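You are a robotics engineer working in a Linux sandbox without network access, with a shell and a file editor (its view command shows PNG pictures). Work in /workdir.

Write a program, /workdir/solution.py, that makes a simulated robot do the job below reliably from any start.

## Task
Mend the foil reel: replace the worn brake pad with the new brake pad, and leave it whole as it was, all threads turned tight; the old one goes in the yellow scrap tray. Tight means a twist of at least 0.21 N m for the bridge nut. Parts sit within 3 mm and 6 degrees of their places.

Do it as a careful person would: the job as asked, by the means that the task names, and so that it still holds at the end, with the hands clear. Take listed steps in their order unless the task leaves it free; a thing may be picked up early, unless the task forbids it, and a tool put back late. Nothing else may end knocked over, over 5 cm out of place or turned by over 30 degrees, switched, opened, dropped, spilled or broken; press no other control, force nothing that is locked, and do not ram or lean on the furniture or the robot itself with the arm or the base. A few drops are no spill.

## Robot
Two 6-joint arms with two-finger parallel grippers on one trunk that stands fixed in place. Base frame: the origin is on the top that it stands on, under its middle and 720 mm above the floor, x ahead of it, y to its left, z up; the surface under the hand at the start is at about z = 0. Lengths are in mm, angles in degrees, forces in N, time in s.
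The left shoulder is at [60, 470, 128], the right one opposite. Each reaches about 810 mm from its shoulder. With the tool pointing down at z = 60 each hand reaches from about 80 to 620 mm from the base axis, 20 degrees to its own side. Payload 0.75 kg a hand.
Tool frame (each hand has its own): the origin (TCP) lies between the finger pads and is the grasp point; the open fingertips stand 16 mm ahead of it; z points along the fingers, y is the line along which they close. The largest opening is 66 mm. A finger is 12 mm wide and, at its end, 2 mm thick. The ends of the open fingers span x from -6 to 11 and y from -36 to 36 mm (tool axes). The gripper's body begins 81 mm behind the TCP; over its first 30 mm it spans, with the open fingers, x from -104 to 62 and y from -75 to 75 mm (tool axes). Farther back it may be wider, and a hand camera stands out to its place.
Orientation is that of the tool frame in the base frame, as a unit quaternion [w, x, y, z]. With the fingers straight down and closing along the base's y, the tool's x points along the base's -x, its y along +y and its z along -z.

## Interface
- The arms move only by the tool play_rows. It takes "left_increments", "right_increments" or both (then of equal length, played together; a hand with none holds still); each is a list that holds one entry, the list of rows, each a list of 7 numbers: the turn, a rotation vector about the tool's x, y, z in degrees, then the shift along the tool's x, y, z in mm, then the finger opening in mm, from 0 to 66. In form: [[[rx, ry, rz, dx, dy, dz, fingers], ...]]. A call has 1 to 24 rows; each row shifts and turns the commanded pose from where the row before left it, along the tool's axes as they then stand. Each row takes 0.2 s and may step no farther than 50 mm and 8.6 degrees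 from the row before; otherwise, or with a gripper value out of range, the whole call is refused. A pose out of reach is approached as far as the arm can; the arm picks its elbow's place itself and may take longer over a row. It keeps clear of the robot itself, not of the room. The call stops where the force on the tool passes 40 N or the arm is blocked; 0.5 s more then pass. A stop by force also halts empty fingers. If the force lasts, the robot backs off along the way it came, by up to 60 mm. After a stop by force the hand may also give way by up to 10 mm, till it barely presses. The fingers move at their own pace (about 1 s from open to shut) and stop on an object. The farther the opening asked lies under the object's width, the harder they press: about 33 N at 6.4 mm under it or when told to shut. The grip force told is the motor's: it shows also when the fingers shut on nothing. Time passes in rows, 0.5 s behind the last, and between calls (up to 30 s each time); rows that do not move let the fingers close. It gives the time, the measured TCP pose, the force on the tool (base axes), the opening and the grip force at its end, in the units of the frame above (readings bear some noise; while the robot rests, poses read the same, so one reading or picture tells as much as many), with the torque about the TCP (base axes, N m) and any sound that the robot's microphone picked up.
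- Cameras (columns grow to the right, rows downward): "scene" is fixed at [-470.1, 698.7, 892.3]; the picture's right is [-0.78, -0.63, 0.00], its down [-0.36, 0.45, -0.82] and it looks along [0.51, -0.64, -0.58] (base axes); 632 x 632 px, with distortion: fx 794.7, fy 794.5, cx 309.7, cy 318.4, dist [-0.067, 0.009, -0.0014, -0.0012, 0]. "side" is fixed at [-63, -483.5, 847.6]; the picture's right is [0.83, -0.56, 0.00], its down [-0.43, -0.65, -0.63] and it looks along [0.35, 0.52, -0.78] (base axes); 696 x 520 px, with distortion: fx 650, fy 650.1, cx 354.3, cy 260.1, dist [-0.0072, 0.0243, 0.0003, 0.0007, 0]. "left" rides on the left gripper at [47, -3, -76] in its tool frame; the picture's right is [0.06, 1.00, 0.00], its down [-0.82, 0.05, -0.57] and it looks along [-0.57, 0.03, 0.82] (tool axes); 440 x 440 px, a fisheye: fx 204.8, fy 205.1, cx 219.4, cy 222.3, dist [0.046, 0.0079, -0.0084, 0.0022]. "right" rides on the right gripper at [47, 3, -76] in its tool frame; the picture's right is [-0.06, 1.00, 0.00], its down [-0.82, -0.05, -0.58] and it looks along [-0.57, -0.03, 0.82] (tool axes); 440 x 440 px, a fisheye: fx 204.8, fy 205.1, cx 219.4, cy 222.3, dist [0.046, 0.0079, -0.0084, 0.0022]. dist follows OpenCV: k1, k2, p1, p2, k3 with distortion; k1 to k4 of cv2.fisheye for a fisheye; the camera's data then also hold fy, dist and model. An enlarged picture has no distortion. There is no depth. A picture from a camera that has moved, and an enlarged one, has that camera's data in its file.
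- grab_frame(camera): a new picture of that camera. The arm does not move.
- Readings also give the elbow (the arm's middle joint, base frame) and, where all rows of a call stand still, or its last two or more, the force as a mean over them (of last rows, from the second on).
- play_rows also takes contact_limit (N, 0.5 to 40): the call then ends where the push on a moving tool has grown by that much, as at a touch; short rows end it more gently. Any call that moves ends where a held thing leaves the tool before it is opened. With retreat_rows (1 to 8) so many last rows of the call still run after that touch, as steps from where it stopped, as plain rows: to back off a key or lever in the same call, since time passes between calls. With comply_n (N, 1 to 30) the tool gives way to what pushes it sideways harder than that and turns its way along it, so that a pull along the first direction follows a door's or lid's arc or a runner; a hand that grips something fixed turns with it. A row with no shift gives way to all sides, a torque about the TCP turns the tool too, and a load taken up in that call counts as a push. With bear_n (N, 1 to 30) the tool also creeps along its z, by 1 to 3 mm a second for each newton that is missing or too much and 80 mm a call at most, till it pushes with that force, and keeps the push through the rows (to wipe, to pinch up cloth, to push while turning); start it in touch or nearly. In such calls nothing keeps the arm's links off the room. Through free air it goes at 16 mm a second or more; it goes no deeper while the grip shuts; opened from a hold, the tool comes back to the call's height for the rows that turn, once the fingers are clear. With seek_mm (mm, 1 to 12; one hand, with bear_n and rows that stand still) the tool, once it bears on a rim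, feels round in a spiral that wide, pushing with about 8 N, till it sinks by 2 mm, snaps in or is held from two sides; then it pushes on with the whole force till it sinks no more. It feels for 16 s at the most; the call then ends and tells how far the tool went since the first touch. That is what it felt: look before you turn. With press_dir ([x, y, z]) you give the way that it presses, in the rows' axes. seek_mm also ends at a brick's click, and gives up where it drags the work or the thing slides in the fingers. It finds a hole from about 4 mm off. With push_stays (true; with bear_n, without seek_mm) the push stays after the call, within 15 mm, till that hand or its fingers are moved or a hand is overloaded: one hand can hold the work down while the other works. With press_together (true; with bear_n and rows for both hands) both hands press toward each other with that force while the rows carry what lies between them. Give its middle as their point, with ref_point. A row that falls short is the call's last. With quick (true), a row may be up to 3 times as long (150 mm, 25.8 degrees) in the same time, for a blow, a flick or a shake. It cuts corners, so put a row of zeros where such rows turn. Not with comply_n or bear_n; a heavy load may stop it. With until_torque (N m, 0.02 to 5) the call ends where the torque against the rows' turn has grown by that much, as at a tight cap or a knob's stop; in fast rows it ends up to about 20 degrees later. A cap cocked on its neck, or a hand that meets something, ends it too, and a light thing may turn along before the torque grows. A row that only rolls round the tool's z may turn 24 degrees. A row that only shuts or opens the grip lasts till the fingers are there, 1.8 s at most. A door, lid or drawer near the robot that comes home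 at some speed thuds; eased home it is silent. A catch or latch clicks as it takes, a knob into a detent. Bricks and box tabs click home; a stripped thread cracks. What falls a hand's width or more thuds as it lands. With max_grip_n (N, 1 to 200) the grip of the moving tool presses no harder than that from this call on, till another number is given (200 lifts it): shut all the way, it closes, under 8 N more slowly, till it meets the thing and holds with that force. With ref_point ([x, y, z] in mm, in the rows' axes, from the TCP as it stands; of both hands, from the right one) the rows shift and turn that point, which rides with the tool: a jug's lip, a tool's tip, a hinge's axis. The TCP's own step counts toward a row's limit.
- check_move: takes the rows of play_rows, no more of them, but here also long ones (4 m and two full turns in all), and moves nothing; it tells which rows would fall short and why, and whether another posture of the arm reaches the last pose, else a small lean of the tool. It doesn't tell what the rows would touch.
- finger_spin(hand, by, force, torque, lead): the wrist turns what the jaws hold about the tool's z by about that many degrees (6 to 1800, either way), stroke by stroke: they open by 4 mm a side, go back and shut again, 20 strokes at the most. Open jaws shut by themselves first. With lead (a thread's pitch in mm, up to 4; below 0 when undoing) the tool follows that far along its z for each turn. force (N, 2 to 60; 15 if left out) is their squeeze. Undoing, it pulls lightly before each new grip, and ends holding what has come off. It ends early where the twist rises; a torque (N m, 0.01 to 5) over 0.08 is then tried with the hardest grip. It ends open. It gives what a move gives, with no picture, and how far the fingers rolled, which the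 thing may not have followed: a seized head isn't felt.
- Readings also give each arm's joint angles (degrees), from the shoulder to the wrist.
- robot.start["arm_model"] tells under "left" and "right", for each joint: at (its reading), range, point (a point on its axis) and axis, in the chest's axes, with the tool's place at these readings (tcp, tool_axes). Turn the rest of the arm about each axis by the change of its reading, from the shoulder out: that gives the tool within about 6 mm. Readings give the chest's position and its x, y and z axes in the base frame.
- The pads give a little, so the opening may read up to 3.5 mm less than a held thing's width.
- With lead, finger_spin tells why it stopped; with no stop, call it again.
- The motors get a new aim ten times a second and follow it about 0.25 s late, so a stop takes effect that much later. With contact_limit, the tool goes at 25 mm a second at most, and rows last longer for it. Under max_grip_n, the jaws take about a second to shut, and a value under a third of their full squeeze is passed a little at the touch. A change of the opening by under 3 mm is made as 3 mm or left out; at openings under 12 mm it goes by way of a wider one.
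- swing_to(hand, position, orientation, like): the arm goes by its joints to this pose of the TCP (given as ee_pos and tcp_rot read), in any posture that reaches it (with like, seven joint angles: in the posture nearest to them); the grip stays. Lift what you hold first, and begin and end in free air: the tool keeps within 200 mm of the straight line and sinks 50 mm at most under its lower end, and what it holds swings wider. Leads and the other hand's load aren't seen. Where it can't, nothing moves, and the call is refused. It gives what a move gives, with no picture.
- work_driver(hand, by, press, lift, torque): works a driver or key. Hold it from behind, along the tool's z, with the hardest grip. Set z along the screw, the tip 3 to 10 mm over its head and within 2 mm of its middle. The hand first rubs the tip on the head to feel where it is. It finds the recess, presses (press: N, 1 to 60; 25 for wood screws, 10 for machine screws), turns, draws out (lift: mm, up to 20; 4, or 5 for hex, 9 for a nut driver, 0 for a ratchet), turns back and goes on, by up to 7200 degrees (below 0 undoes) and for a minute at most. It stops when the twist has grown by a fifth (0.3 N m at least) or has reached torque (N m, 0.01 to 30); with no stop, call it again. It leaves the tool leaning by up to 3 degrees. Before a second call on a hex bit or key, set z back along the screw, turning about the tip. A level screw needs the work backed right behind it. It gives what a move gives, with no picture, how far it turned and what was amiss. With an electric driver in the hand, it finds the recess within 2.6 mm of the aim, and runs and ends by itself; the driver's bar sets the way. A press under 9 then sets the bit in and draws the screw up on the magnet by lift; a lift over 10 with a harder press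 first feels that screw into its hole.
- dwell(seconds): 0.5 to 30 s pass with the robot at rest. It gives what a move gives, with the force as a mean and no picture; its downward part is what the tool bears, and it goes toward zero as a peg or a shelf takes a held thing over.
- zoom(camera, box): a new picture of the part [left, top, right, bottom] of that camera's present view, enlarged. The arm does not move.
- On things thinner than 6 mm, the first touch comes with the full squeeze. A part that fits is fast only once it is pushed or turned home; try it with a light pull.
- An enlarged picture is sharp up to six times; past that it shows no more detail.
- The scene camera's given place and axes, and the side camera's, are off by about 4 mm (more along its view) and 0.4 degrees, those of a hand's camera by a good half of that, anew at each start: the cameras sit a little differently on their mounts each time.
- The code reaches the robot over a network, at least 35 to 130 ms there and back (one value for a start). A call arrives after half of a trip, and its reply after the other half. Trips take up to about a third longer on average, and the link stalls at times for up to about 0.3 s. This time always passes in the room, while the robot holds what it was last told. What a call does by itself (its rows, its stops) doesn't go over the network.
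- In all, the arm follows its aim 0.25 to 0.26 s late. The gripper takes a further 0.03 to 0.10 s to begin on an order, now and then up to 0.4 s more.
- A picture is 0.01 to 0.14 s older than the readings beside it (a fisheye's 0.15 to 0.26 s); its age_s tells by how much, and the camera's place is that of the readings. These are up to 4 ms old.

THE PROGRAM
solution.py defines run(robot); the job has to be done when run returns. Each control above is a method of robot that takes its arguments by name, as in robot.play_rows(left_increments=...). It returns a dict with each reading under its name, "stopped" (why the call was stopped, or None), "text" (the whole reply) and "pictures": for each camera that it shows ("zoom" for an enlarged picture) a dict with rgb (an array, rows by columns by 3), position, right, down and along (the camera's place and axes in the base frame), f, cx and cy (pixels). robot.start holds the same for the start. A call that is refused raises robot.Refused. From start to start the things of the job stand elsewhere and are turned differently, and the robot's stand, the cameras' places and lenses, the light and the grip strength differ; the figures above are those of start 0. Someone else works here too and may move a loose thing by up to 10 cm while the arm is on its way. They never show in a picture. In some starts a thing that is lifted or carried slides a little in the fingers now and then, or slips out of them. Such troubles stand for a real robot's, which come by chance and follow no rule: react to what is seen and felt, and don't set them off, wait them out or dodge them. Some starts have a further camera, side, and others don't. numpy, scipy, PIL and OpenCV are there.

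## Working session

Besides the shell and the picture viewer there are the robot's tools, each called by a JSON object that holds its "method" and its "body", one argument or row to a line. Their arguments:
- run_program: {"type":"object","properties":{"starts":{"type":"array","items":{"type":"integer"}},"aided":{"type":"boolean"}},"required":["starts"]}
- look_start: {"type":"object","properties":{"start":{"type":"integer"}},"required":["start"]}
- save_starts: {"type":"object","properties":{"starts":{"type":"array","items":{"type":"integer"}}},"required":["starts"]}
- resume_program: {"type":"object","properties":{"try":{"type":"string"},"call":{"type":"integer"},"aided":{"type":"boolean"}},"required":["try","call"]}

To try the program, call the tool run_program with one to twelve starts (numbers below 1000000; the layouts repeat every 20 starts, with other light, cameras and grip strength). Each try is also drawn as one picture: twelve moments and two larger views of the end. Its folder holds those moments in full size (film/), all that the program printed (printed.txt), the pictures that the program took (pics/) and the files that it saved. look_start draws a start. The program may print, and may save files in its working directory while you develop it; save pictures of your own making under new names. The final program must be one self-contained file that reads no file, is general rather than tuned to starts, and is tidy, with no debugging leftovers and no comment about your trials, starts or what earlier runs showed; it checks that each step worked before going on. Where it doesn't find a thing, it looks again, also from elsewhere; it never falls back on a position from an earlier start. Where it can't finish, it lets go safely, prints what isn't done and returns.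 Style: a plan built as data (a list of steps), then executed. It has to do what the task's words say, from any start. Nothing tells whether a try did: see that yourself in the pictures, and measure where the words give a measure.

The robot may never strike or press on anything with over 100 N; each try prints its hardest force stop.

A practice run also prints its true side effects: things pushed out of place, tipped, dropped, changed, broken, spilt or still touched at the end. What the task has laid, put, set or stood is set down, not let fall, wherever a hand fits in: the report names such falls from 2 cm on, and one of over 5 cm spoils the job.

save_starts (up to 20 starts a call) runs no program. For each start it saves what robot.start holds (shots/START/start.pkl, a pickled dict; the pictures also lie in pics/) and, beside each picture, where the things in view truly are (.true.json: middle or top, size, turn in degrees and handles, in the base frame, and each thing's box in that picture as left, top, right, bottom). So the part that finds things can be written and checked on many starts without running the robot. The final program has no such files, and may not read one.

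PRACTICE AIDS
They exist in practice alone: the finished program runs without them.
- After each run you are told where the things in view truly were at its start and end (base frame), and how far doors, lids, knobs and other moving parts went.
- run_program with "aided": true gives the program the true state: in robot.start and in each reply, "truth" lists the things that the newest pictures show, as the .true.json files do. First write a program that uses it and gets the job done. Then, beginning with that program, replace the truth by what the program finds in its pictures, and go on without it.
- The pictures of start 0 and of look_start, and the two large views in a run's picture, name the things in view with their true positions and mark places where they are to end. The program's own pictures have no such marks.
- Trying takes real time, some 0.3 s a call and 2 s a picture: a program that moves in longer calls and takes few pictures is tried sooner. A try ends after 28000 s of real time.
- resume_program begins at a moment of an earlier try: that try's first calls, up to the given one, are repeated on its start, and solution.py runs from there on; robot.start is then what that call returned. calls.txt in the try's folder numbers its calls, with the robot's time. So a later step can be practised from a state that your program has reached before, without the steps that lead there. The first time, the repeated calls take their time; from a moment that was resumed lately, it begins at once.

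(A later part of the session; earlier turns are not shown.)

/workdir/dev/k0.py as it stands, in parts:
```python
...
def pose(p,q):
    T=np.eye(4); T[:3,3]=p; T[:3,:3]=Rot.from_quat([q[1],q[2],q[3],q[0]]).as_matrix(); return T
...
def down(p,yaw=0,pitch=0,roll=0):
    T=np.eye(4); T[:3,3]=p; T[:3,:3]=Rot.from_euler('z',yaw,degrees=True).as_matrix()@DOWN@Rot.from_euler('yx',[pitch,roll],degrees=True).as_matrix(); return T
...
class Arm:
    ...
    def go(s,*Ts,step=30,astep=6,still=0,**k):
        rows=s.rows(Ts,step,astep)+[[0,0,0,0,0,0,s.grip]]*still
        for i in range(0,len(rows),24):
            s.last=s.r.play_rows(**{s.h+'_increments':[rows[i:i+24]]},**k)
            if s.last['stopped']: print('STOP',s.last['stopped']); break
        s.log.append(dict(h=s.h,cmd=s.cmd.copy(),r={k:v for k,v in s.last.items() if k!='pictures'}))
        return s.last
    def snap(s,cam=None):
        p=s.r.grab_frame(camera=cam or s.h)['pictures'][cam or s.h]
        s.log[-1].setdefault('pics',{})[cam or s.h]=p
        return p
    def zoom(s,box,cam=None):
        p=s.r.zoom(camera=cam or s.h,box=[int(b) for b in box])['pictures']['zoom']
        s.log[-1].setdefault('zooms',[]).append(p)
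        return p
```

View /workdir/pics/a.png

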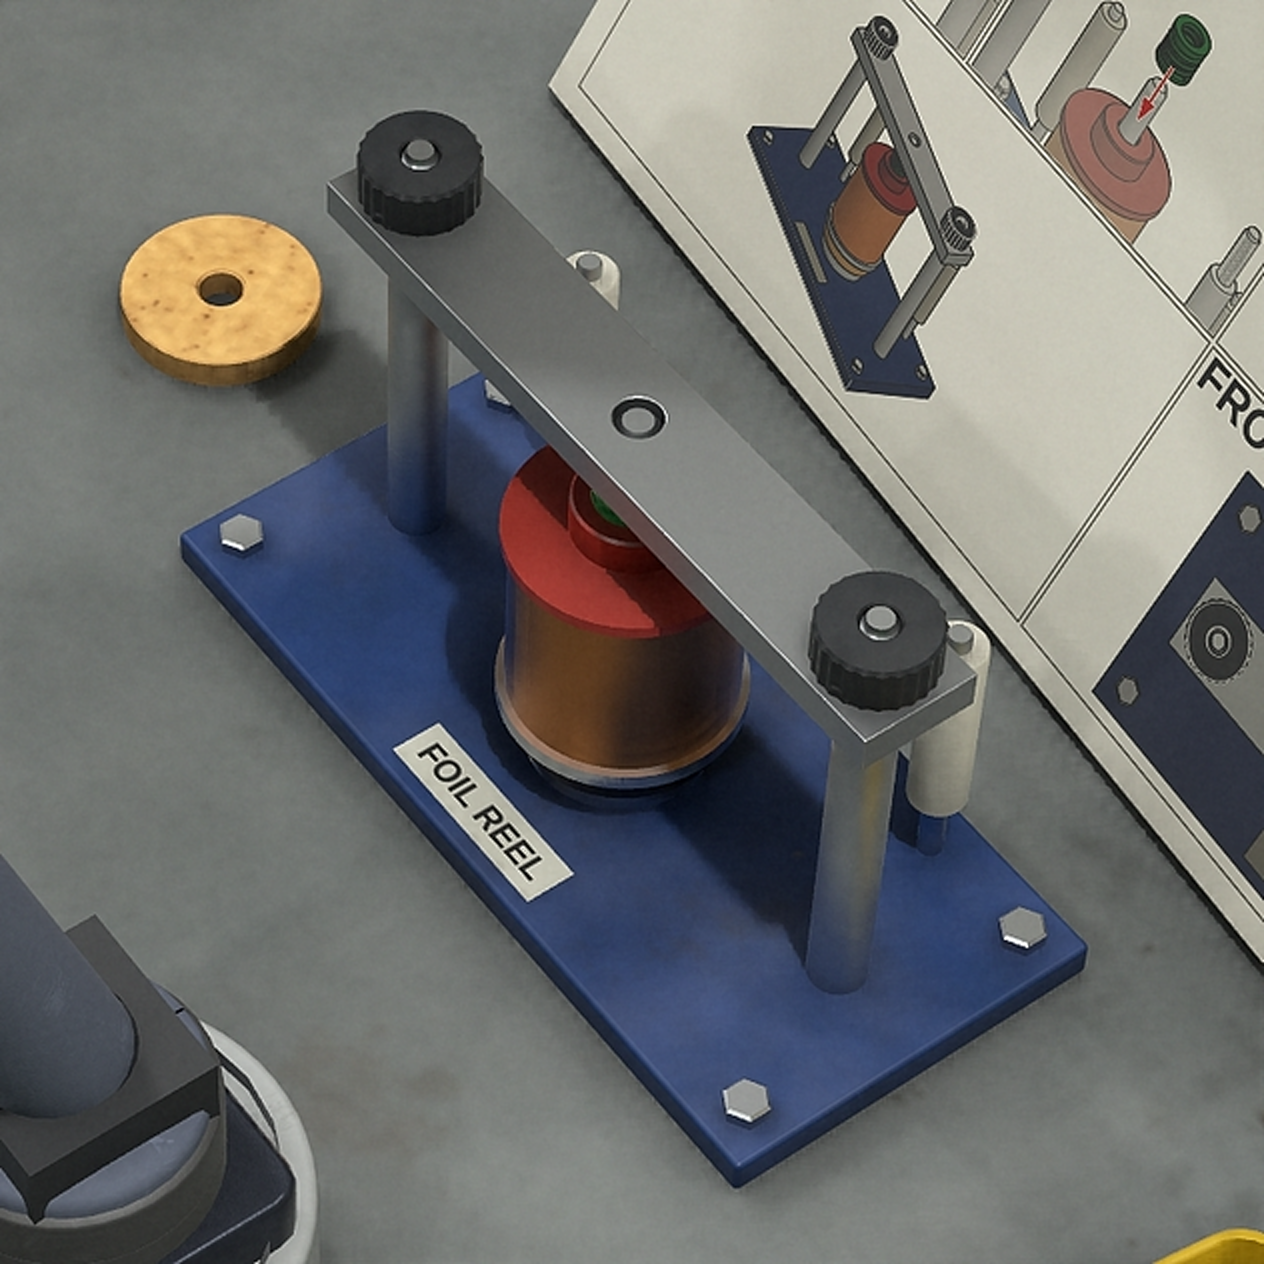

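View /workdir/pics/b.png

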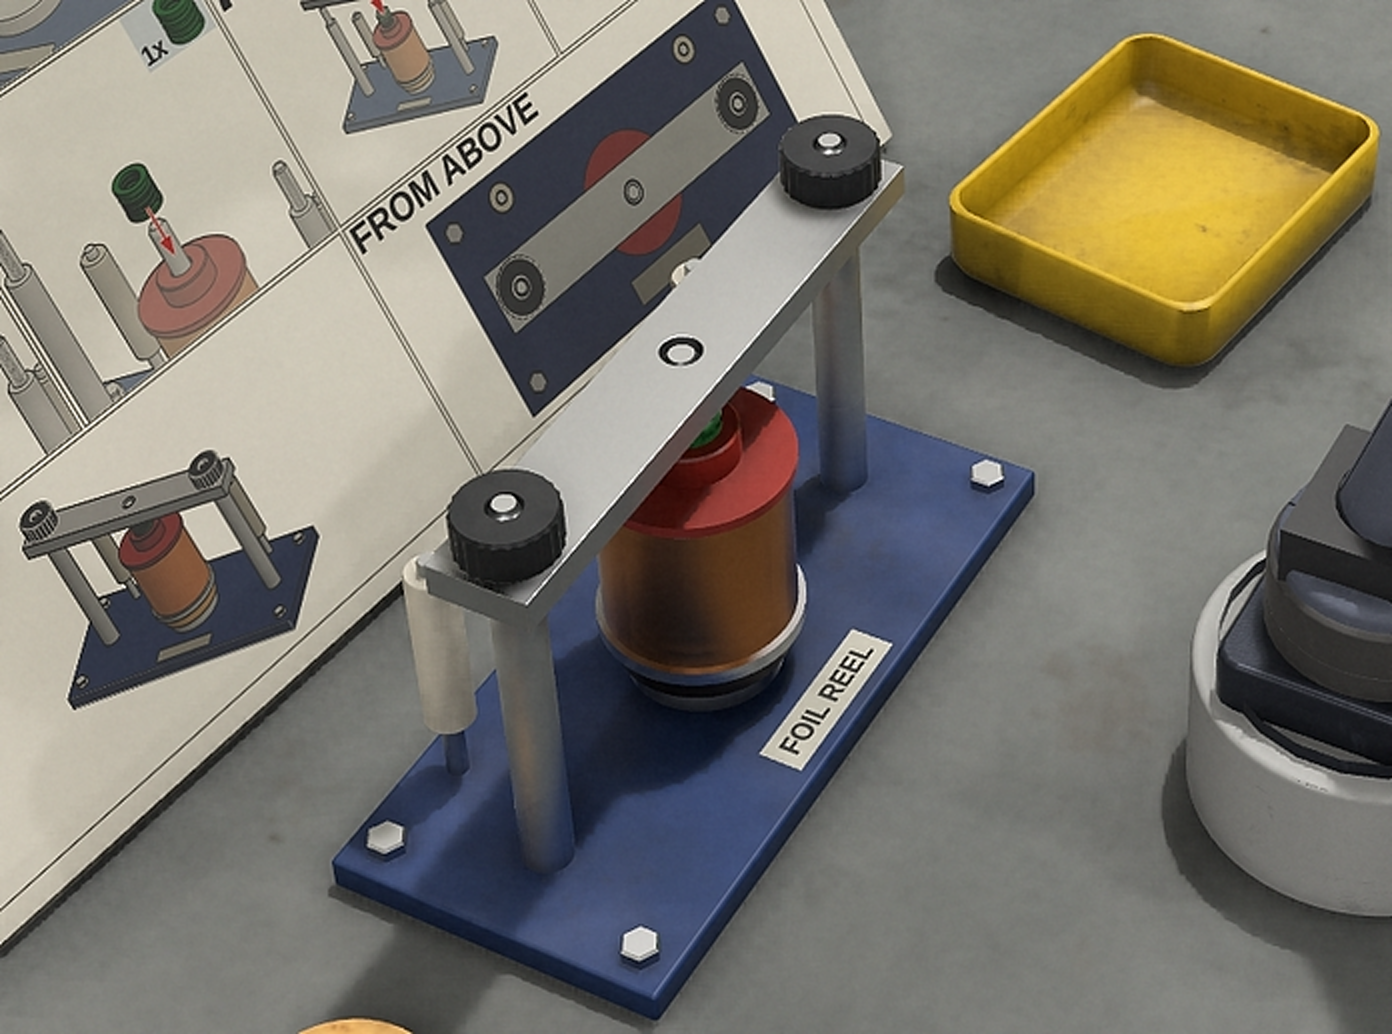

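```bash
cd /workdir; cat > dev/tri.py <<'E'
import json,numpy as np
from scipy.optimize import least_squares
from scipy.spatial.transform import Rotation as Rot
cams=[json.load(open(f'runs/002_start1/pics/00{i}_zoom.json')) for i in (2,5)]
pts={'studL':((420,151),(504,503)),'studR':((880,619),(829,141)),'spindle':((639,419),(681,351)),
'bar-+':((328,186),(528,603)),'bar--':((866,742),(905,168)),'bar-+b':((330,211),(531,625)),'bar--b':((864,767),(903,194)),
'bolt-+':((241,531),(640,943)),'bolt--':((746,1098),(986,472)),
'pl-+':((181,537),(658,998)),'pl--':((737,1166),(1034,474)),'pl-+b':((182,560),(659,1019)),'pl--b':((736,1189),(1033,494)),
'lab-+':((393,749),(800,770)),'lab++':((438,723),(759,753)),'lab--':((531,901),(893,644)),'lab+-':((575,876),(852,629)),
'rollL':((589,263),(423,568))}
known={'studL':(0,80,None),'studR':(0,-80,None),'bar-+':(-15,95,122),'bar--':(-15,-95,122),'bar-+b':(-15,95,112),'bar--b':(-15,-95,112),'spindle':(0,0,None),'pl-+b':(None,None,0),'pl--b':(None,None,0)}
O=np.array([180,50,0.])
def cam(c,d):
    R=Rot.from_rotvec(d[:3],degrees=True).as_matrix()@np.array([c['right'],c['down'],c['along']]).T
    return R,np.array(c['position'])+d[3:]-O
def proj(c,d,X):
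    R,p=cam(c,d); x=(X-p)@R; return np.array([c['cx'],c['cy']])+c['f']*x[:2]/x[2]
def res(v):
    r=[v[:12]/np.tile([.4,.4,.4,4,4,4],2)*.3]
    for i,(k,uv) in enumerate(pts.items()):
        X=v[12+3*i:15+3*i]
        for j in (0,1): r.append((proj(cams[j],v[6*j:6*j+6],X)-((np.array(uv[j])+.5)/2-.5))*2)
        if k in known: r.append([(a-b)*10 for a,b in zip(X,known[k]) if b is not None])
    return np.concatenate(r)
s=least_squares(res,np.zeros(12+3*len(pts))); print(s.x[:12].round(2),np.std(s.fun))
for i,k in enumerate(pts): print(k,s.x[12+3*i:15+3*i].round(1))
def back(j,uv,z=None,x=None):
    R,p=cam(cams[j],s.x[6*j:6*j+6]); c=cams[j]; u=(np.array(uv)+.5)/2-.5
    d=R@np.r_[(u-[c['cx'],c['cy']])/c['f'],1]; return (p+d*((z-p[2])/d[2] if z is not None else (x-p[0])/d[0])).round(1)
print('pl+-',back(0,(1086,946),10),'pl++',back(1,(333,866),10),'bolt+-',back(0,(1022,927),14),'bolt++',back(1,(385,837),14))
print('roller foot',back(0,(930,845),10),back(1,(457,767),10))
print('rollerR top',back(0,(959,635),x=35),'roller bottom',back(0,(938,795),x=35),back(1,(449,718),x=35))
print('post foot',back(0,(807,968),10),back(0,(867,974),10))
print('leaflet corner',back(0,(549,88),0),back(0,(1263,965),0))
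print('pad',back(0,(221,289),9),back(0,(199,289),9),back(0,(243,289),9))
print('barhole',back(0,(611,418),122),back(0,(667,418),122),back(0,(622,419),122),back(0,(655,419),122))
print('nut',back(0,(859,621),135),back(0,(901,621),135),back(0,(866,619),137),back(0,(894,619),137))
print('mast',back(1,(1186,765),0),back(1,(1390,914),0),back(1,(1250,878),0))
E
python3 dev/tri.py
```

```text
[-0.11  1.16 -0.42  6.29 -5.01 13.58 -0.23  0.9   0.26  2.44  4.57 11.71] 0.8516147805347648
studL [  0.   80.1 135.4]
studR [ -0.  -80.  135.6]
spindle [ -0.    0.  121.2]
bar-+ [-15.1  95.  121.9]
bar-- [-15.1 -95.  121.9]
bar-+b [-14.9  94.9 112.2]
bar--b [-14.9 -95.  112. ]
bolt-+ [-41.3  98.   12.9]
bolt-- [-41.5 -97.1  13.6]
pl-+ [-52.4 107.8   8.6]
pl-- [ -52.  -107.4    9. ]
pl-+b [-52.4 107.7  -0. ]
pl--b [ -51.9 -107.8    0. ]
lab-+ [-47.8  26.4   9.7]
lab++ [-34.9  26.3   9.7]
lab-- [-47.5 -26.3   9.8]
lab+- [-34.8 -26.3   9.2]
rollL [38.4 67.8 83.9]
pl+- [  45.8 -108.9   10. ] pl++ [ 44.8 111.7  10. ] bolt+- [ 35.6 -98.4  14. ] bolt++ [ 36.1 100.   14. ]
roller foot [ 35.1 -67.3  10. ] [35.3 68.5 10. ]
rollerR top [ 35.  -68.3  90.2] roller bottom [ 35.  -68.   30.5] [35.  69.5 30.6]
post foot [ -8.2 -76.8  10. ] [  1.6 -85.9  10. ]
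leaflet corner [112.5 180.7   0. ] [  79.8 -131.7    0. ]
pad [  0.  167.1   9. ] [ -4.4 170.3   9. ] [  4.5 163.8   9. ]
barhole [ -5.2   3.4 122. ] [  4.5  -3.7 122. ] [ -3.5   1.8 122. ] [  2.2  -2.4 122. ]
nut [ -3.6 -77.6 135. ] [  3.3 -82.7 135. ] [ -3.2 -79.2 137. ] [  1.4 -82.5 137. ]
mast [-137.1  -31.4    0. ] [-206.4   -9.2    0. ] [-168.7   -3.3    0. ]
```

```bash
cd /workdir; cat > solution.py <<'E'
import sys; sys.path.insert(0,'/workdir/dev')
from k0 import *
def proj(p,X):
    d=np.array(X,float)-p['position']
    return p['cx']+p['f']*d@p['right']/(d@p['along']),p['cy']+p['f']*d@p['down']/(d@p['along'])
def run(robot):
    log=[]
    A={h:Arm(robot,h,log) for h in ('left','right')}
    for h,sg in (('right',-1),('left',1)):
        a=A[h]; T=a.cmd.copy(); T[2,3]=320
        a.go(T,down([250,sg*330,200],sg*40))
        for g in (66,50,30,12,0):
            a.grip=g; a.go(a.cmd,still=6); a.snap(); a.zoom([110,130,330,350]); 
        a.grip=66
    a=A['left']
    for yaw in (-45,0,45,90):
        a.go(down([200,230,120],yaw),still=3)
        for cam in ('scene','side'):
            p=robot.start['pictures'][cam]; c=np.array([200,230,190.])
            u,v=proj(p,c); rr=p['f']*130/((c-p['position'])@p['along'])
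            H,W=p['rgb'].shape[:2]
            try: a.zoom([max(0,u-rr),max(0,v-rr),min(W,u+rr),min(H,v+rr)],cam)
            except robot.Refused as e: print(e)
    pickle.dump(dict(log=log,start=robot.start),open('log.pkl','wb'))
E
```

```text
(no output)
```

{"method": "run_program", "body": {
  "starts": [1,9,6,8]
}}

```text
start 1: the program ran to its end; ended at 40 s after 44 calls; force stops 0; side effects: none; picture: runs/006_start1/film.png
truly, at the start (base frame, mm): new brake pad middle [183.0, 218.0, 5.0], turned -61.0 degrees; reel hub middle [180.0, 50.0, 54.0], turned -90.0 degrees; narrow foil roll middle [180.0, 50.0, 57.0], turned -90.0 degrees; reel flange middle [180.0, 50.0, 89.0], turned -90.0 degrees; bridge bar middle [180.0, 50.0, 117.0], turned -90.0 degrees; bridge nut middle [180.0, 130.0, 129.0], turned -90.0 degrees; bridge nut middle [180.0, -30.0, 129.0], turned -90.0 degrees; worn brake pad middle [180.0, 50.0, 23.0], turned -90.0 degrees; yellow scrap tray top [148.0, -190.0, 4.0], turned -98.0 degrees; leaflet middle [367.0, 10.0, 133.0], turned -96.0 degrees; yellow scrap tray middle [148.0, -190.0, 14.0], turned -98.0 degrees
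truly, at the end (base frame, mm): new brake pad middle [183.0, 218.0, 5.0], turned -61.0 degrees; reel hub middle [180.0, 50.0, 54.0], turned -90.0 degrees; narrow foil roll middle [180.0, 50.0, 57.0], turned -90.0 degrees; reel flange middle [180.0, 50.0, 89.0], turned -90.0 degrees; brake spring middle [180.0, 50.0, 104.0], turned -90.0 degrees; bridge bar middle [180.0, 50.0, 117.0], turned -90.0 degrees; bridge nut middle [180.0, 130.0, 129.0], turned -90.0 degrees; bridge nut middle [180.0, -30.0, 129.0], turned -90.0 degrees; worn brake pad middle [180.0, 50.0, 23.0], turned -90.0 degrees; yellow scrap tray top [148.0, -190.0, 4.0], turned -98.0 degrees; yellow scrap tray middle [148.0, -190.0, 14.0], turned -98.0 degrees; leaflet middle [367.0, 10.0, 133.0], turned -96.0 degrees

start 9: the program ran to its end; ended at 45 s after 44 calls; force stops 0; side effects: none; picture: runs/006_start9/film.png
truly, at the start (base frame, mm): new brake pad middle [144.0, 216.0, 5.0], turned -30.0 degrees; reel hub middle [230.0, 0.0, 54.0], turned -90.0 degrees; narrow foil roll middle [230.0, 0.0, 57.0], turned -90.0 degrees; reel flange middle [230.0, 0.0, 89.0], turned -90.0 degrees; brake spring middle [230.0, 0.0, 104.0], turned -90.0 degrees; bridge bar middle [230.0, 0.0, 117.0], turned -90.0 degrees; bridge nut middle [230.0, 80.0, 129.0], turned -90.0 degrees; bridge nut middle [230.0, -80.0, 129.0], turned -90.0 degrees; worn brake pad middle [230.0, 0.0, 23.0], turned -90.0 degrees; yellow scrap tray top [96.0, -181.0, 4.0], turned -65.0 degrees; leaflet middle [449.0, 23.0, 133.0], turned -77.0 degrees; yellow scrap tray middle [96.0, -181.0, 14.0], turned -65.0 degrees
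truly, at the end (base frame, mm): new brake pad middle [144.0, 216.0, 5.0], turned -30.0 degrees; reel hub middle [230.0, 0.0, 54.0], turned -90.0 degrees; narrow foil roll middle [230.0, 0.0, 57.0], turned -90.0 degrees; reel flange middle [230.0, 0.0, 89.0], turned -90.0 degrees; brake spring middle [230.0, 0.0, 104.0], turned -90.0 degrees; bridge bar middle [230.0, 0.0, 117.0], turned -90.0 degrees; bridge nut middle [230.0, 80.0, 129.0], turned -90.0 degrees; bridge nut middle [230.0, -80.0, 129.0], turned -90.0 degrees; worn brake pad middle [230.0, 0.0, 23.0], turned -90.0 degrees; yellow scrap tray top [96.0, -181.0, 4.0], turned -65.0 degrees; yellow scrap tray middle [96.0, -181.0, 14.0], turned -65.0 degrees; leaflet middle [449.0, 23.0, 133.0], turned -77.0 degrees

start 6: the program ran to its end; ended at 44 s after 44 calls; force stops 0; side effects: none; picture: runs/006_start6/film.png
truly, at the start (base frame, mm): new brake pad middle [230.0, 193.0, 5.0], turned 107.0 degrees; reel hub middle [230.0, 0.0, 54.0], turned -90.0 degrees; narrow foil roll middle [230.0, 0.0, 57.0], turned -90.0 degrees; reel flange middle [230.0, 0.0, 89.0], turned -90.0 degrees; brake spring middle [230.0, 0.0, 104.0], turned -90.0 degrees; bridge bar middle [230.0, 0.0, 117.0], turned -90.0 degrees; bridge nut middle [230.0, 80.0, 129.0], turned -90.0 degrees; bridge nut middle [230.0, -80.0, 129.0], turned -90.0 degrees; worn brake pad middle [230.0, 0.0, 23.0], turned -90.0 degrees; yellow scrap tray top [123.0, -226.0, 4.0], turned -109.0 degrees; leaflet middle [420.0, 75.0, 133.0], turned -80.0 degrees; yellow scrap tray middle [123.0, -226.0, 14.0], turned -109.0 degrees
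truly, at the end (base frame, mm): new brake pad middle [230.0, 193.0, 5.0], turned 107.0 degrees; reel hub middle [230.0, 0.0, 54.0], turned -90.0 degrees; narrow foil roll middle [230.0, 0.0, 57.0], turned -90.0 degrees; reel flange middle [230.0, 0.0, 89.0], turned -90.0 degrees; brake spring middle [230.0, 0.0, 104.0], turned -90.0 degrees; bridge bar middle [230.0, 0.0, 117.0], turned -90.0 degrees; bridge nut middle [230.0, 80.0, 129.0], turned -90.0 degrees; bridge nut middle [230.0, -80.0, 129.0], turned -90.0 degrees; worn brake pad middle [230.0, 0.0, 23.0], turned -90.0 degrees; yellow scrap tray top [123.0, -226.0, 4.0], turned -109.0 degrees; yellow scrap tray middle [123.0, -226.0, 14.0], turned -109.0 degrees; leaflet middle [420.0, 75.0, 133.0], turned -80.0 degrees

start 8: the program ran to its end; ended at 44 s after 44 calls; force stops 0; side effects: none; picture: runs/006_start8/film.png
truly, at the start (base frame, mm): new brake pad middle [189.0, 117.0, 5.0], turned 22.0 degrees; reel hub middle [180.0, -50.0, 54.0], turned -90.0 degrees; narrow foil roll middle [180.0, -50.0, 57.0], turned -90.0 degrees; reel flange middle [180.0, -50.0, 89.0], turned -90.0 degrees; brake spring middle [180.0, -50.0, 104.0], turned -90.0 degrees; bridge bar middle [180.0, -50.0, 117.0], turned -90.0 degrees; bridge nut middle [180.0, 30.0, 129.0], turned -90.0 degrees; bridge nut middle [180.0, -130.0, 129.0], turned -90.0 degrees; worn brake pad middle [180.0, -50.0, 23.0], turned -90.0 degrees; yellow scrap tray top [132.0, -276.0, 4.0], turned -96.0 degrees; leaflet middle [397.0, -76.0, 133.0], turned -89.0 degrees; yellow scrap tray middle [132.0, -276.0, 14.0], turned -96.0 degrees
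truly, at the end (base frame, mm): new brake pad middle [189.0, 117.0, 5.0], turned 22.0 degrees; reel hub middle [180.0, -50.0, 54.0], turned -90.0 degrees; narrow foil roll middle [180.0, -50.0, 57.0], turned -90.0 degrees; reel flange middle [180.0, -50.0, 89.0], turned -90.0 degrees; brake spring middle [180.0, -50.0, 104.0], turned -90.0 degrees; bridge bar middle [180.0, -50.0, 117.0], turned -90.0 degrees; bridge nut middle [180.0, 30.0, 129.0], turned -90.0 degrees; bridge nut middle [180.0, -130.0, 129.0], turned -90.0 degrees; worn brake pad middle [180.0, -50.0, 23.0], turned -90.0 degrees; yellow scrap tray top [132.0, -276.0, 4.0], turned -96.0 degrees; yellow scrap tray middle [132.0, -276.0, 14.0], turned -96.0 degrees; leaflet middle [397.0, -76.0, 133.0], turned -89.0 degrees
```

```bash
cd /workdir; python3 -c "
import cv2,numpy as np,pickle
L=pickle.load(open(f'runs/006_start1/log.pkl','rb'))['log']
Z=[z['rgb'] for l in L[-4:] for z in l.get('zooms',[])]
Z=[cv2.resize(z,(480,480)) for z in Z]
cv2.imwrite('pics/a.png',np.vstack([np.hstack(Z[0::2]),np.hstack(Z[1::2])])[:,:,::-1])
L=[l for l in L if 'pics' in l and l['h']=='left']
g=lambda a:(255*(a/255.)**.6).astype(np.uint8)
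cv2.imwrite('pics/b.png',g(np.vstack([np.hstack([l['pics']['left']['rgb'] for l in L[:4]]),np.hstack([l['zooms'][0]['rgb'] for l in L[:4]])])[:,:,::-1]))
print([l['r']['left_opening'] for l in L])
"
```

```text
[65.9, 50.0, 30.0, 11.9, 0.0]
```

View /workdir/pics/a.png

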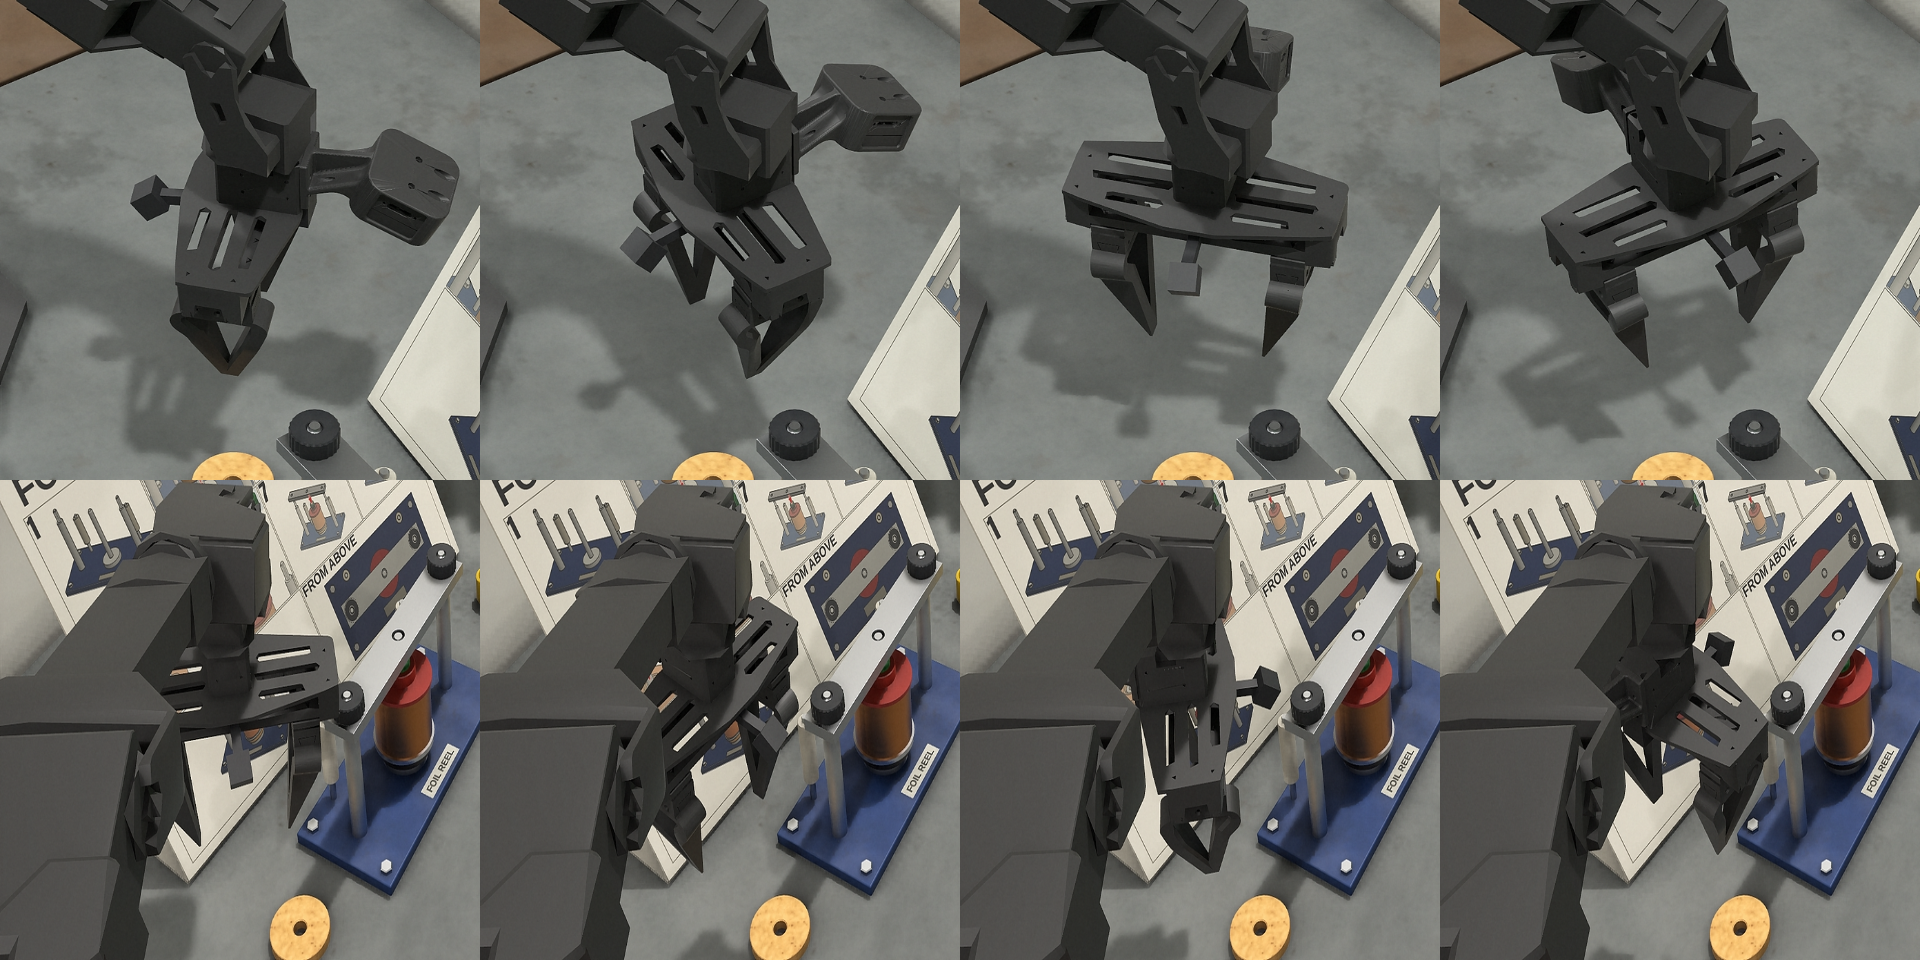

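View /workdir/pics/b.png

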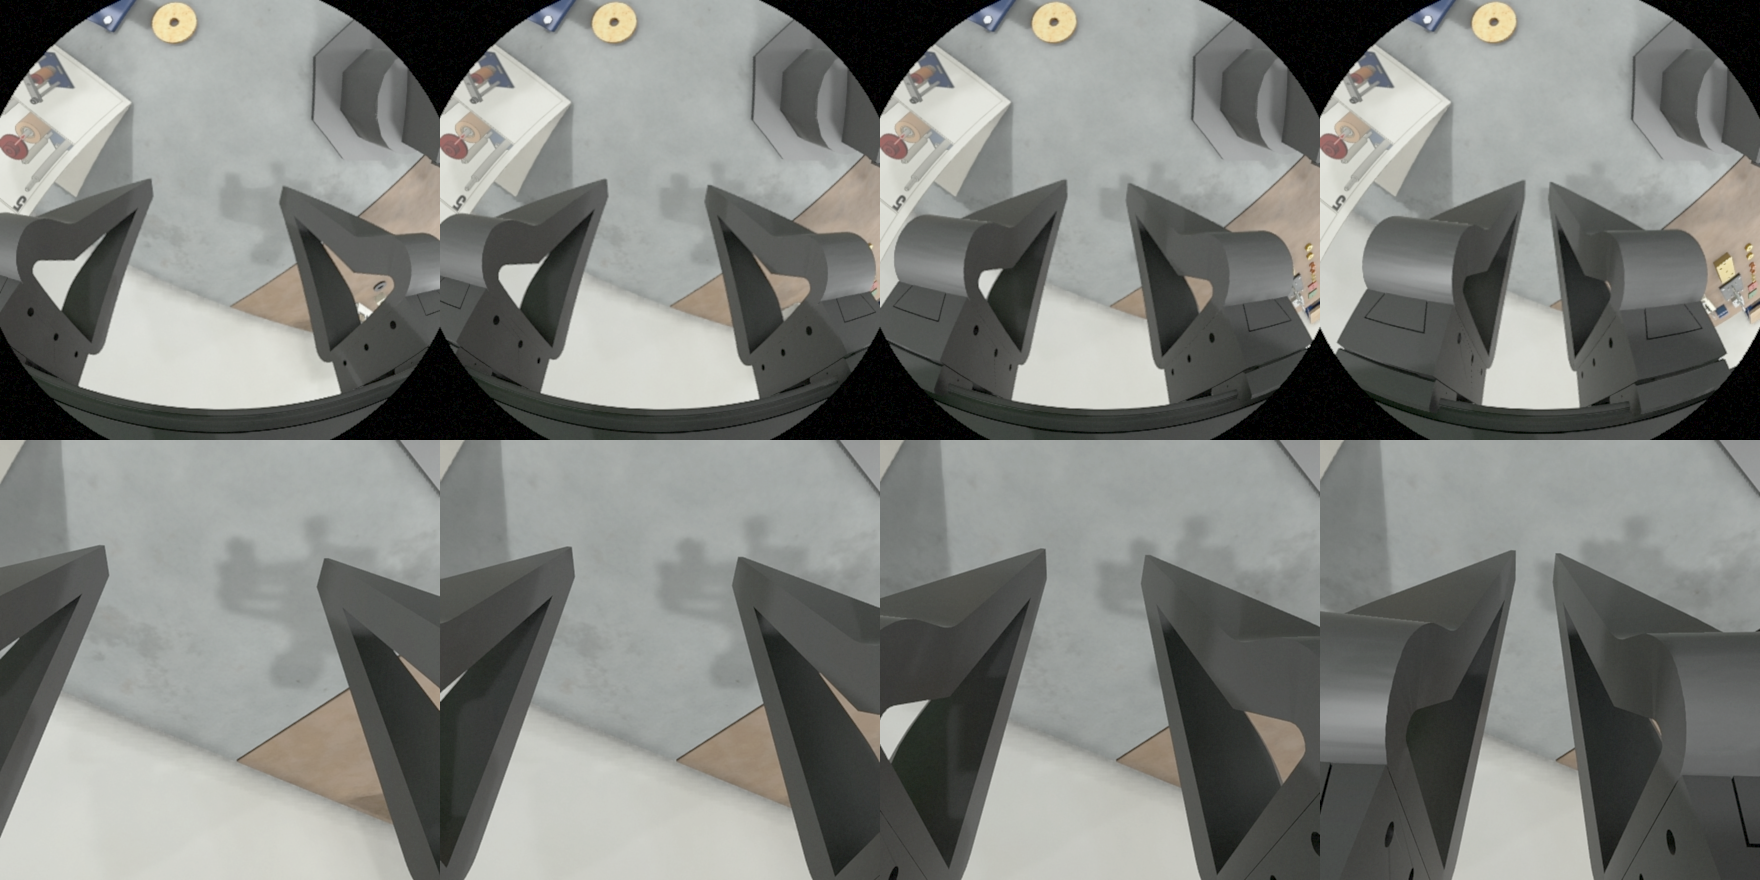

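```bash
cd /workdir; cat > dev/v0.py <<'E'
import numpy as np, cv2
from scipy.spatial import ConvexHull
from scipy.spatial.transform import Rotation as Rot

def rot(v): return cv2.Rodrigues(np.radians(np.asarray(v,float)))[0]
def rotvec(R): return Rot.from_matrix(R).as_rotvec(degrees=True)
def frame(p=(0,0,0),turn=(0,0,0)):
    T=np.eye(4); T[:3,:3]=rot(turn); T[:3,3]=p; return T
def twist(v): return frame(v[:3],v[3:])
def untwist(T): return np.r_[T[:3,3],rotvec(T[:3,:3])]
def inv(T):
    M=np.eye(4); M[:3,:3]=T[:3,:3].T; M[:3,3]=-T[:3,:3].T@T[:3,3]; return M
def apply(T,P): return np.asarray(P,float)@T[:3,:3].T+T[:3,3]
def unit(v): return v/(np.linalg.norm(v,axis=-1,keepdims=True)+1e-12)

TONES={'blue':(-.5,-.5,1),'red':(1,-1,0),'cork':(1,0,-1),'green':(-.5,1,-.5),'light':(.33,.34,.33),'dark':(-.33,-.34,-.33),'any':(0,0,0),'unblue':(.5,.5,-1)}
class View:
    def __init__(s,pic):
        s.f=np.array([pic['f'],pic.get('fy',pic['f'])]); s.c=np.array([pic['cx'],pic['cy']])
        s.model=pic.get('model'); s.dist=pic.get('dist')
        s.pose=frame(pic['position']); s.pose[:3,:3]=Rot.from_matrix(np.array([pic['right'],pic['down'],pic['along']]).T).as_matrix()
        s.raw=pic['rgb']; rgb=pic['rgb'].astype(np.float32)
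        px=rgb[::3,::3].reshape(-1,3); px=px[(px.min(1)>60)&(px.max(1)<240)]
        gain=np.ones(3)
        for tol in (.35,.15,.08):
            q=px*gain; grey=q[np.ptp(q,axis=1)<tol*q.mean(1)]
            if len(grey)>50: gain=gain/np.median(grey/grey.mean(1,keepdims=True),axis=0)
        s.rgb=(rgb*gain).astype(np.float32)
    def project(s,X):
        r=np.hypot(X[...,0],X[...,1])+1e-9
        if s.model=='fisheye':
            t=np.arctan2(r,X[...,2]); k=s.dist; t2=np.minimum(t,1.5)**2
            xy=X[...,:2]*(t*(1+t2*(k[0]+t2*(k[1]+t2*(k[2]+t2*k[3]))))/r)[...,None]
        else:
            xy=X[...,:2]/np.maximum(X[...,2:],1e-3)
            if s.model=='radial':
                k1,k2,p1,p2,k3=s.dist; x,y=xy[...,0],xy[...,1]; q=np.minimum(x*x+y*y,1); g=1+q*(k1+q*(k2+q*k3))
                xy=np.stack([x*g+2*p1*x*y+p2*(q+2*x*x),y*g+p1*(q+2*y*y)+2*p2*x*y],-1)
        return xy*s.f+s.c
    def rays(s,uv):
        xy=(np.asarray(uv,float)-s.c)/s.f; g=xy.copy()
        def lift(g):
            if s.model!='fisheye': return unit(np.concatenate([g,np.ones_like(g[...,:1])],-1))
            t=np.linalg.norm(g,axis=-1,keepdims=True); return np.concatenate([unit(g)*np.sin(t),np.cos(t)],-1)
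        for _ in range(6): g=g+xy-(s.project(lift(g))-s.c)/s.f
        return lift(g)
    def inside(s,uv,m=3):
        h,w=s.rgb.shape[:2]
        ok=(uv[...,0]>m)&(uv[...,1]>m)&(uv[...,0]<w-1-m)&(uv[...,1]<h-1-m)
        if s.model=='fisheye': ok&=np.linalg.norm(uv-s.c,axis=-1)<1.17*s.f[0]-m
        return ok
    def sample(s,uv):
        u=uv.astype(np.float32)
        return cv2.remap(s.rgb,u[...,0],u[...,1],cv2.INTER_LINEAR,borderMode=cv2.BORDER_REPLICATE)

def ring(x,y,r,z,n):
    a=(np.arange(n)+.5)*2*np.pi/n
    return np.c_[x+r*np.cos(a),y+r*np.sin(a),np.full(n,float(z))]
def hull(P):
    return np.unique(ConvexHull(P).equations.round(6),axis=0)
_a=np.arange(16)*np.pi/8
def cyl_planes(x,y,r,z0,z1):
    n=np.c_[np.cos(_a),np.sin(_a),0*_a]
    return np.vstack([np.c_[n,-r-n[:,0]*x-n[:,1]*y],[0,0,1,-z1],[0,0,-1,z0]])
def box_planes(lo,hi):
    return np.vstack([np.c_[np.eye(3),-np.array(hi,float)],np.c_[-np.eye(3),np.array(lo,float)]])
def hidden(eye,P,solids,shrink=.5):
    out=np.zeros(len(P),bool)
    for E in solids:
        a=E[:,:3]@eye+E[:,3]+shrink; b=(P-eye)@E[:,:3].T
        t=-a/np.where(np.abs(b)<1e-9,1e-9,b)
        out|=np.where(b<0,t,0).max(1)<np.minimum(np.where(b>=0,t,1).min(1),1)
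    return out
class Shape:
    def __init__(s): s.e=[]; s.walls=[]; s.solids=[]; s.names=[]
    def add(s,P,T,I,tone,name=''):
        s.e.append(np.c_[P,np.broadcast_to(T,P.shape),np.broadcast_to(I,P.shape),np.broadcast_to(TONES[tone],P.shape),np.full(len(P),len(s.names))]); s.names.append(name); return s
    def rim(s,x,y,r,z,tone,hole=False,name=''):
        P=ring(x,y,r,z,int(10+2*r)); d=unit(P-[x,y,z])
        return s.add(P,np.cross([0,0,1],d),d if hole else -d,tone,name)
    def line(s,a,b,inward,tone,step=3,name=''):
        a=np.array(a,float);b=np.array(b,float); n=max(2,int(np.linalg.norm(b-a)/step))
        return s.add(a+np.outer((np.arange(n)+.5)/n,b-a),unit(b-a),np.array(inward,float),tone,name)
    def drum(s,x,y,r,z0,z1,tone=None,name=''):
        s.solids.append(cyl_planes(x,y,r,z0,z1))
        if tone: s.walls.append((x,y,r,z0,z1,tone,name))
        return s
    def edges(s,eye):
        w=Shape(); w.names=list(s.names)
        for x,y,r,z0,z1,tone,name in s.walls:
            d=eye[:2]-[x,y]; D=np.linalg.norm(d)
            if D>r*1.2:
                for sg in (-1,1):
                    a=np.arctan2(d[1],d[0])+sg*np.arccos(r/D); n=np.array([np.cos(a),np.sin(a),0])
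                    w.line(r*n+[x,y,z0],r*n+[x,y,z1],-n,tone,4,name)
        s.allnames=w.names
        return np.vstack(s.e+w.e)
def moved(solids,T):
    M=inv(T); return [E@M for E in solids]

def measure(view,shape,T,others,reach):
    """T: shape->camera. others: solids in camera frame"""
    eye=inv(T)[:3,3]; E=shape.edges(eye); X=apply(T,E[:,:3]); uv=view.project(X)
    ok=view.inside(uv)&(X[:,2]>5)
    ok[ok]=~hidden(eye,E[ok,:3],shape.solids); ok[ok]=~hidden(np.zeros(3),X[ok],others,-1)
    E,X,uv=E[ok],X[ok],uv[ok]
    if len(E)<4: return None
    t=view.project(X+.1*E[:,3:6]@T[:3,:3].T)-uv; scale=np.linalg.norm(t,axis=1)*10; t=unit(t)
    n=np.c_[-t[:,1],t[:,0]]
    n*=np.sign(np.sum(n*(view.project(X+.1*E[:,6:9]@T[:3,:3].T)-uv),1)+1e-9)[:,None]
    k=np.arange(-reach-1.5,reach+1.6,.5)
    at=uv[:,None]+k[None,:,None]*n[:,None]
    prof=sum(view.sample(at+j*t[:,None]) for j in (-1,0,1))/3
    d=prof[:,4:]-prof[:,:-4]; level=(prof[:,4:]+prof[:,:-4]).mean(2)/2+25
    tone=E[:,9:12]; g=np.einsum('nkc,nc->nk',d,tone)
    free=~tone.any(1); g[free]=np.linalg.norm(d[free],axis=2)*.58
    g*=view.inside(at[:,2:-2],1)
    a,b,c=g[:,:-2],g[:,1:-1],g[:,2:]
    q=np.maximum(b,0)/level[:,1:-1]
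    w=((b>a)&(b>=c))*q**2/(q**2+.12**2)
    pos=k[3:-3]+.25*(a-c)/np.minimum(a-2*b+c,-1e-6)
    best=np.argsort(-w,axis=1)[:,:5]
    w=np.take_along_axis(w,best,1); pos=np.take_along_axis(pos,best,1)*(w>0)
    return dict(E=E,P=E[:,:3],uv=uv,n=n,w=w,pos=pos,wt=np.clip(scale*1.5,.3,1))
def jac(view,T,P,n):
    X=apply(T,P); uv=view.project(X)
    G=np.stack([np.sum((view.project(X+.01*a)-uv)*n,1)*100 for a in T[:3,:3].T],1)
    return uv,np.c_[G,np.cross(P,G)*np.pi/180]
def fit(view,shape,T0,cov,others=(),passes=((12,5),(5,2),(3,.9))):
    W=np.linalg.inv(cov); T=T0; m=None
    for reach,sigma in passes:
        m=measure(view,shape,T,others,reach)
        if m is None: return None
        for sg in np.geomspace(sigma,max(.6,sigma/3),6):
            uv,J=jac(view,T,m['P'],m['n'])
            r=m['pos']-np.sum((uv-m['uv'])*m['n'],1)[:,None]
            l=m['w']*np.exp(-.5*(r/sg)**2); p=l/(l.sum(1,keepdims=True)+.15)
            ww=m['wt']/(3*sg**2)
            H=(J.T*(p.sum(1)*ww))@J
            T=T@twist(np.linalg.solve(H+W,J.T@((p*r).sum(1)*ww)-W@untwist(inv(T0)@T)))
    m['p']=p.sum(1); m['r']=(p*r).sum(1)/(m['p']+1e-9)
    return dict(T=T,H=H,support=np.average(m['p'],weights=m['wt']),count=len(p),m=m)
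def draw(view,fits,k=2):
    im=cv2.resize(view.raw,None,fx=k,fy=k,interpolation=cv2.INTER_CUBIC)
    for f in fits:
        if f is None: continue
        uv=view.project(apply(f['T'],f['m']['P']))
        for u,p in zip(uv,f['m']['p']):
            cv2.circle(im,tuple(int(x) for x in ((u+.5)*k-.5)*8),6,(0,255,0) if p>.5 else (255,0,255),-1,cv2.LINE_AA,3)
    return im
def montage(ims,cols,name):
    ims=list(ims)
    while len(ims)%cols: ims.append(np.zeros_like(ims[0]))
    cv2.imwrite(name,np.vstack([np.hstack(ims[i:i+cols]) for i in range(0,len(ims),cols)])[:,:,::-1])
E
cat > dev/fing.py <<'E'
import sys,pickle; sys.path.insert(0,'dev')
from v0 import *; from k0 import pose
from scipy.optimize import least_squares
L=pickle.load(open('runs/006_start1/log.pkl','rb'))['log']
for h in ('left','right'):
    M=[untwist(inv(pose(l['r'][h+'_ee_pos'],l['r'][h+'_tcp_rot']))@View(l['pics'][h]).pose) for s in (2,4,9,10) for l in pickle.load(open(f'runs/005_start{s}/log.pkl','rb'))['log'] if 'pics' in l and l['h']==h]
    print(h,np.mean(M,0).round(3),np.std(M,0).round(3)); print(twist(np.mean(M,0)).round(4))
L=[l for l in L if 'pics' in l and l['h']=='left']
g=lambda a:(255*(a/255.)**.6).astype(np.uint8)
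ims=[]
for l in (L[0],L[3]):
    im=cv2.resize(g(l['pics']['left']['rgb'][160:420]),None,fx=4,fy=4,interpolation=cv2.INTER_CUBIC); ims.append(im)
montage(ims,1,'pics/a.png')
E
python3 dev/fing.py
```

```text
left [ 46.891  -2.791 -75.288 -28.084 -26.437  83.679] [0.195 0.236 0.174 0.068 0.092 0.065]
[[ 5.90000e-02 -8.16800e-01 -5.73900e-01  4.68912e+01]
 [ 9.98300e-01  4.81000e-02  3.43000e-02 -2.79060e+00]
 [-4.00000e-04 -5.74900e-01  8.18200e-01 -7.52883e+01]
 [ 0.00000e+00  0.00000e+00  0.00000e+00  1.00000e+00]]
right [ 46.853   2.216 -75.648 -26.884 -28.538  90.251] [0.449 0.31  0.199 0.094 0.071 0.053]
[[-6.05000e-02 -8.16500e-01 -5.74100e-01  4.68533e+01]
 [ 9.98200e-01 -4.97000e-02 -3.46000e-02  2.21570e+00]
 [-3.00000e-04 -5.75200e-01  8.18000e-01 -7.56484e+01]
 [ 0.00000e+00  0.00000e+00  0.00000e+00  1.00000e+00]]
```

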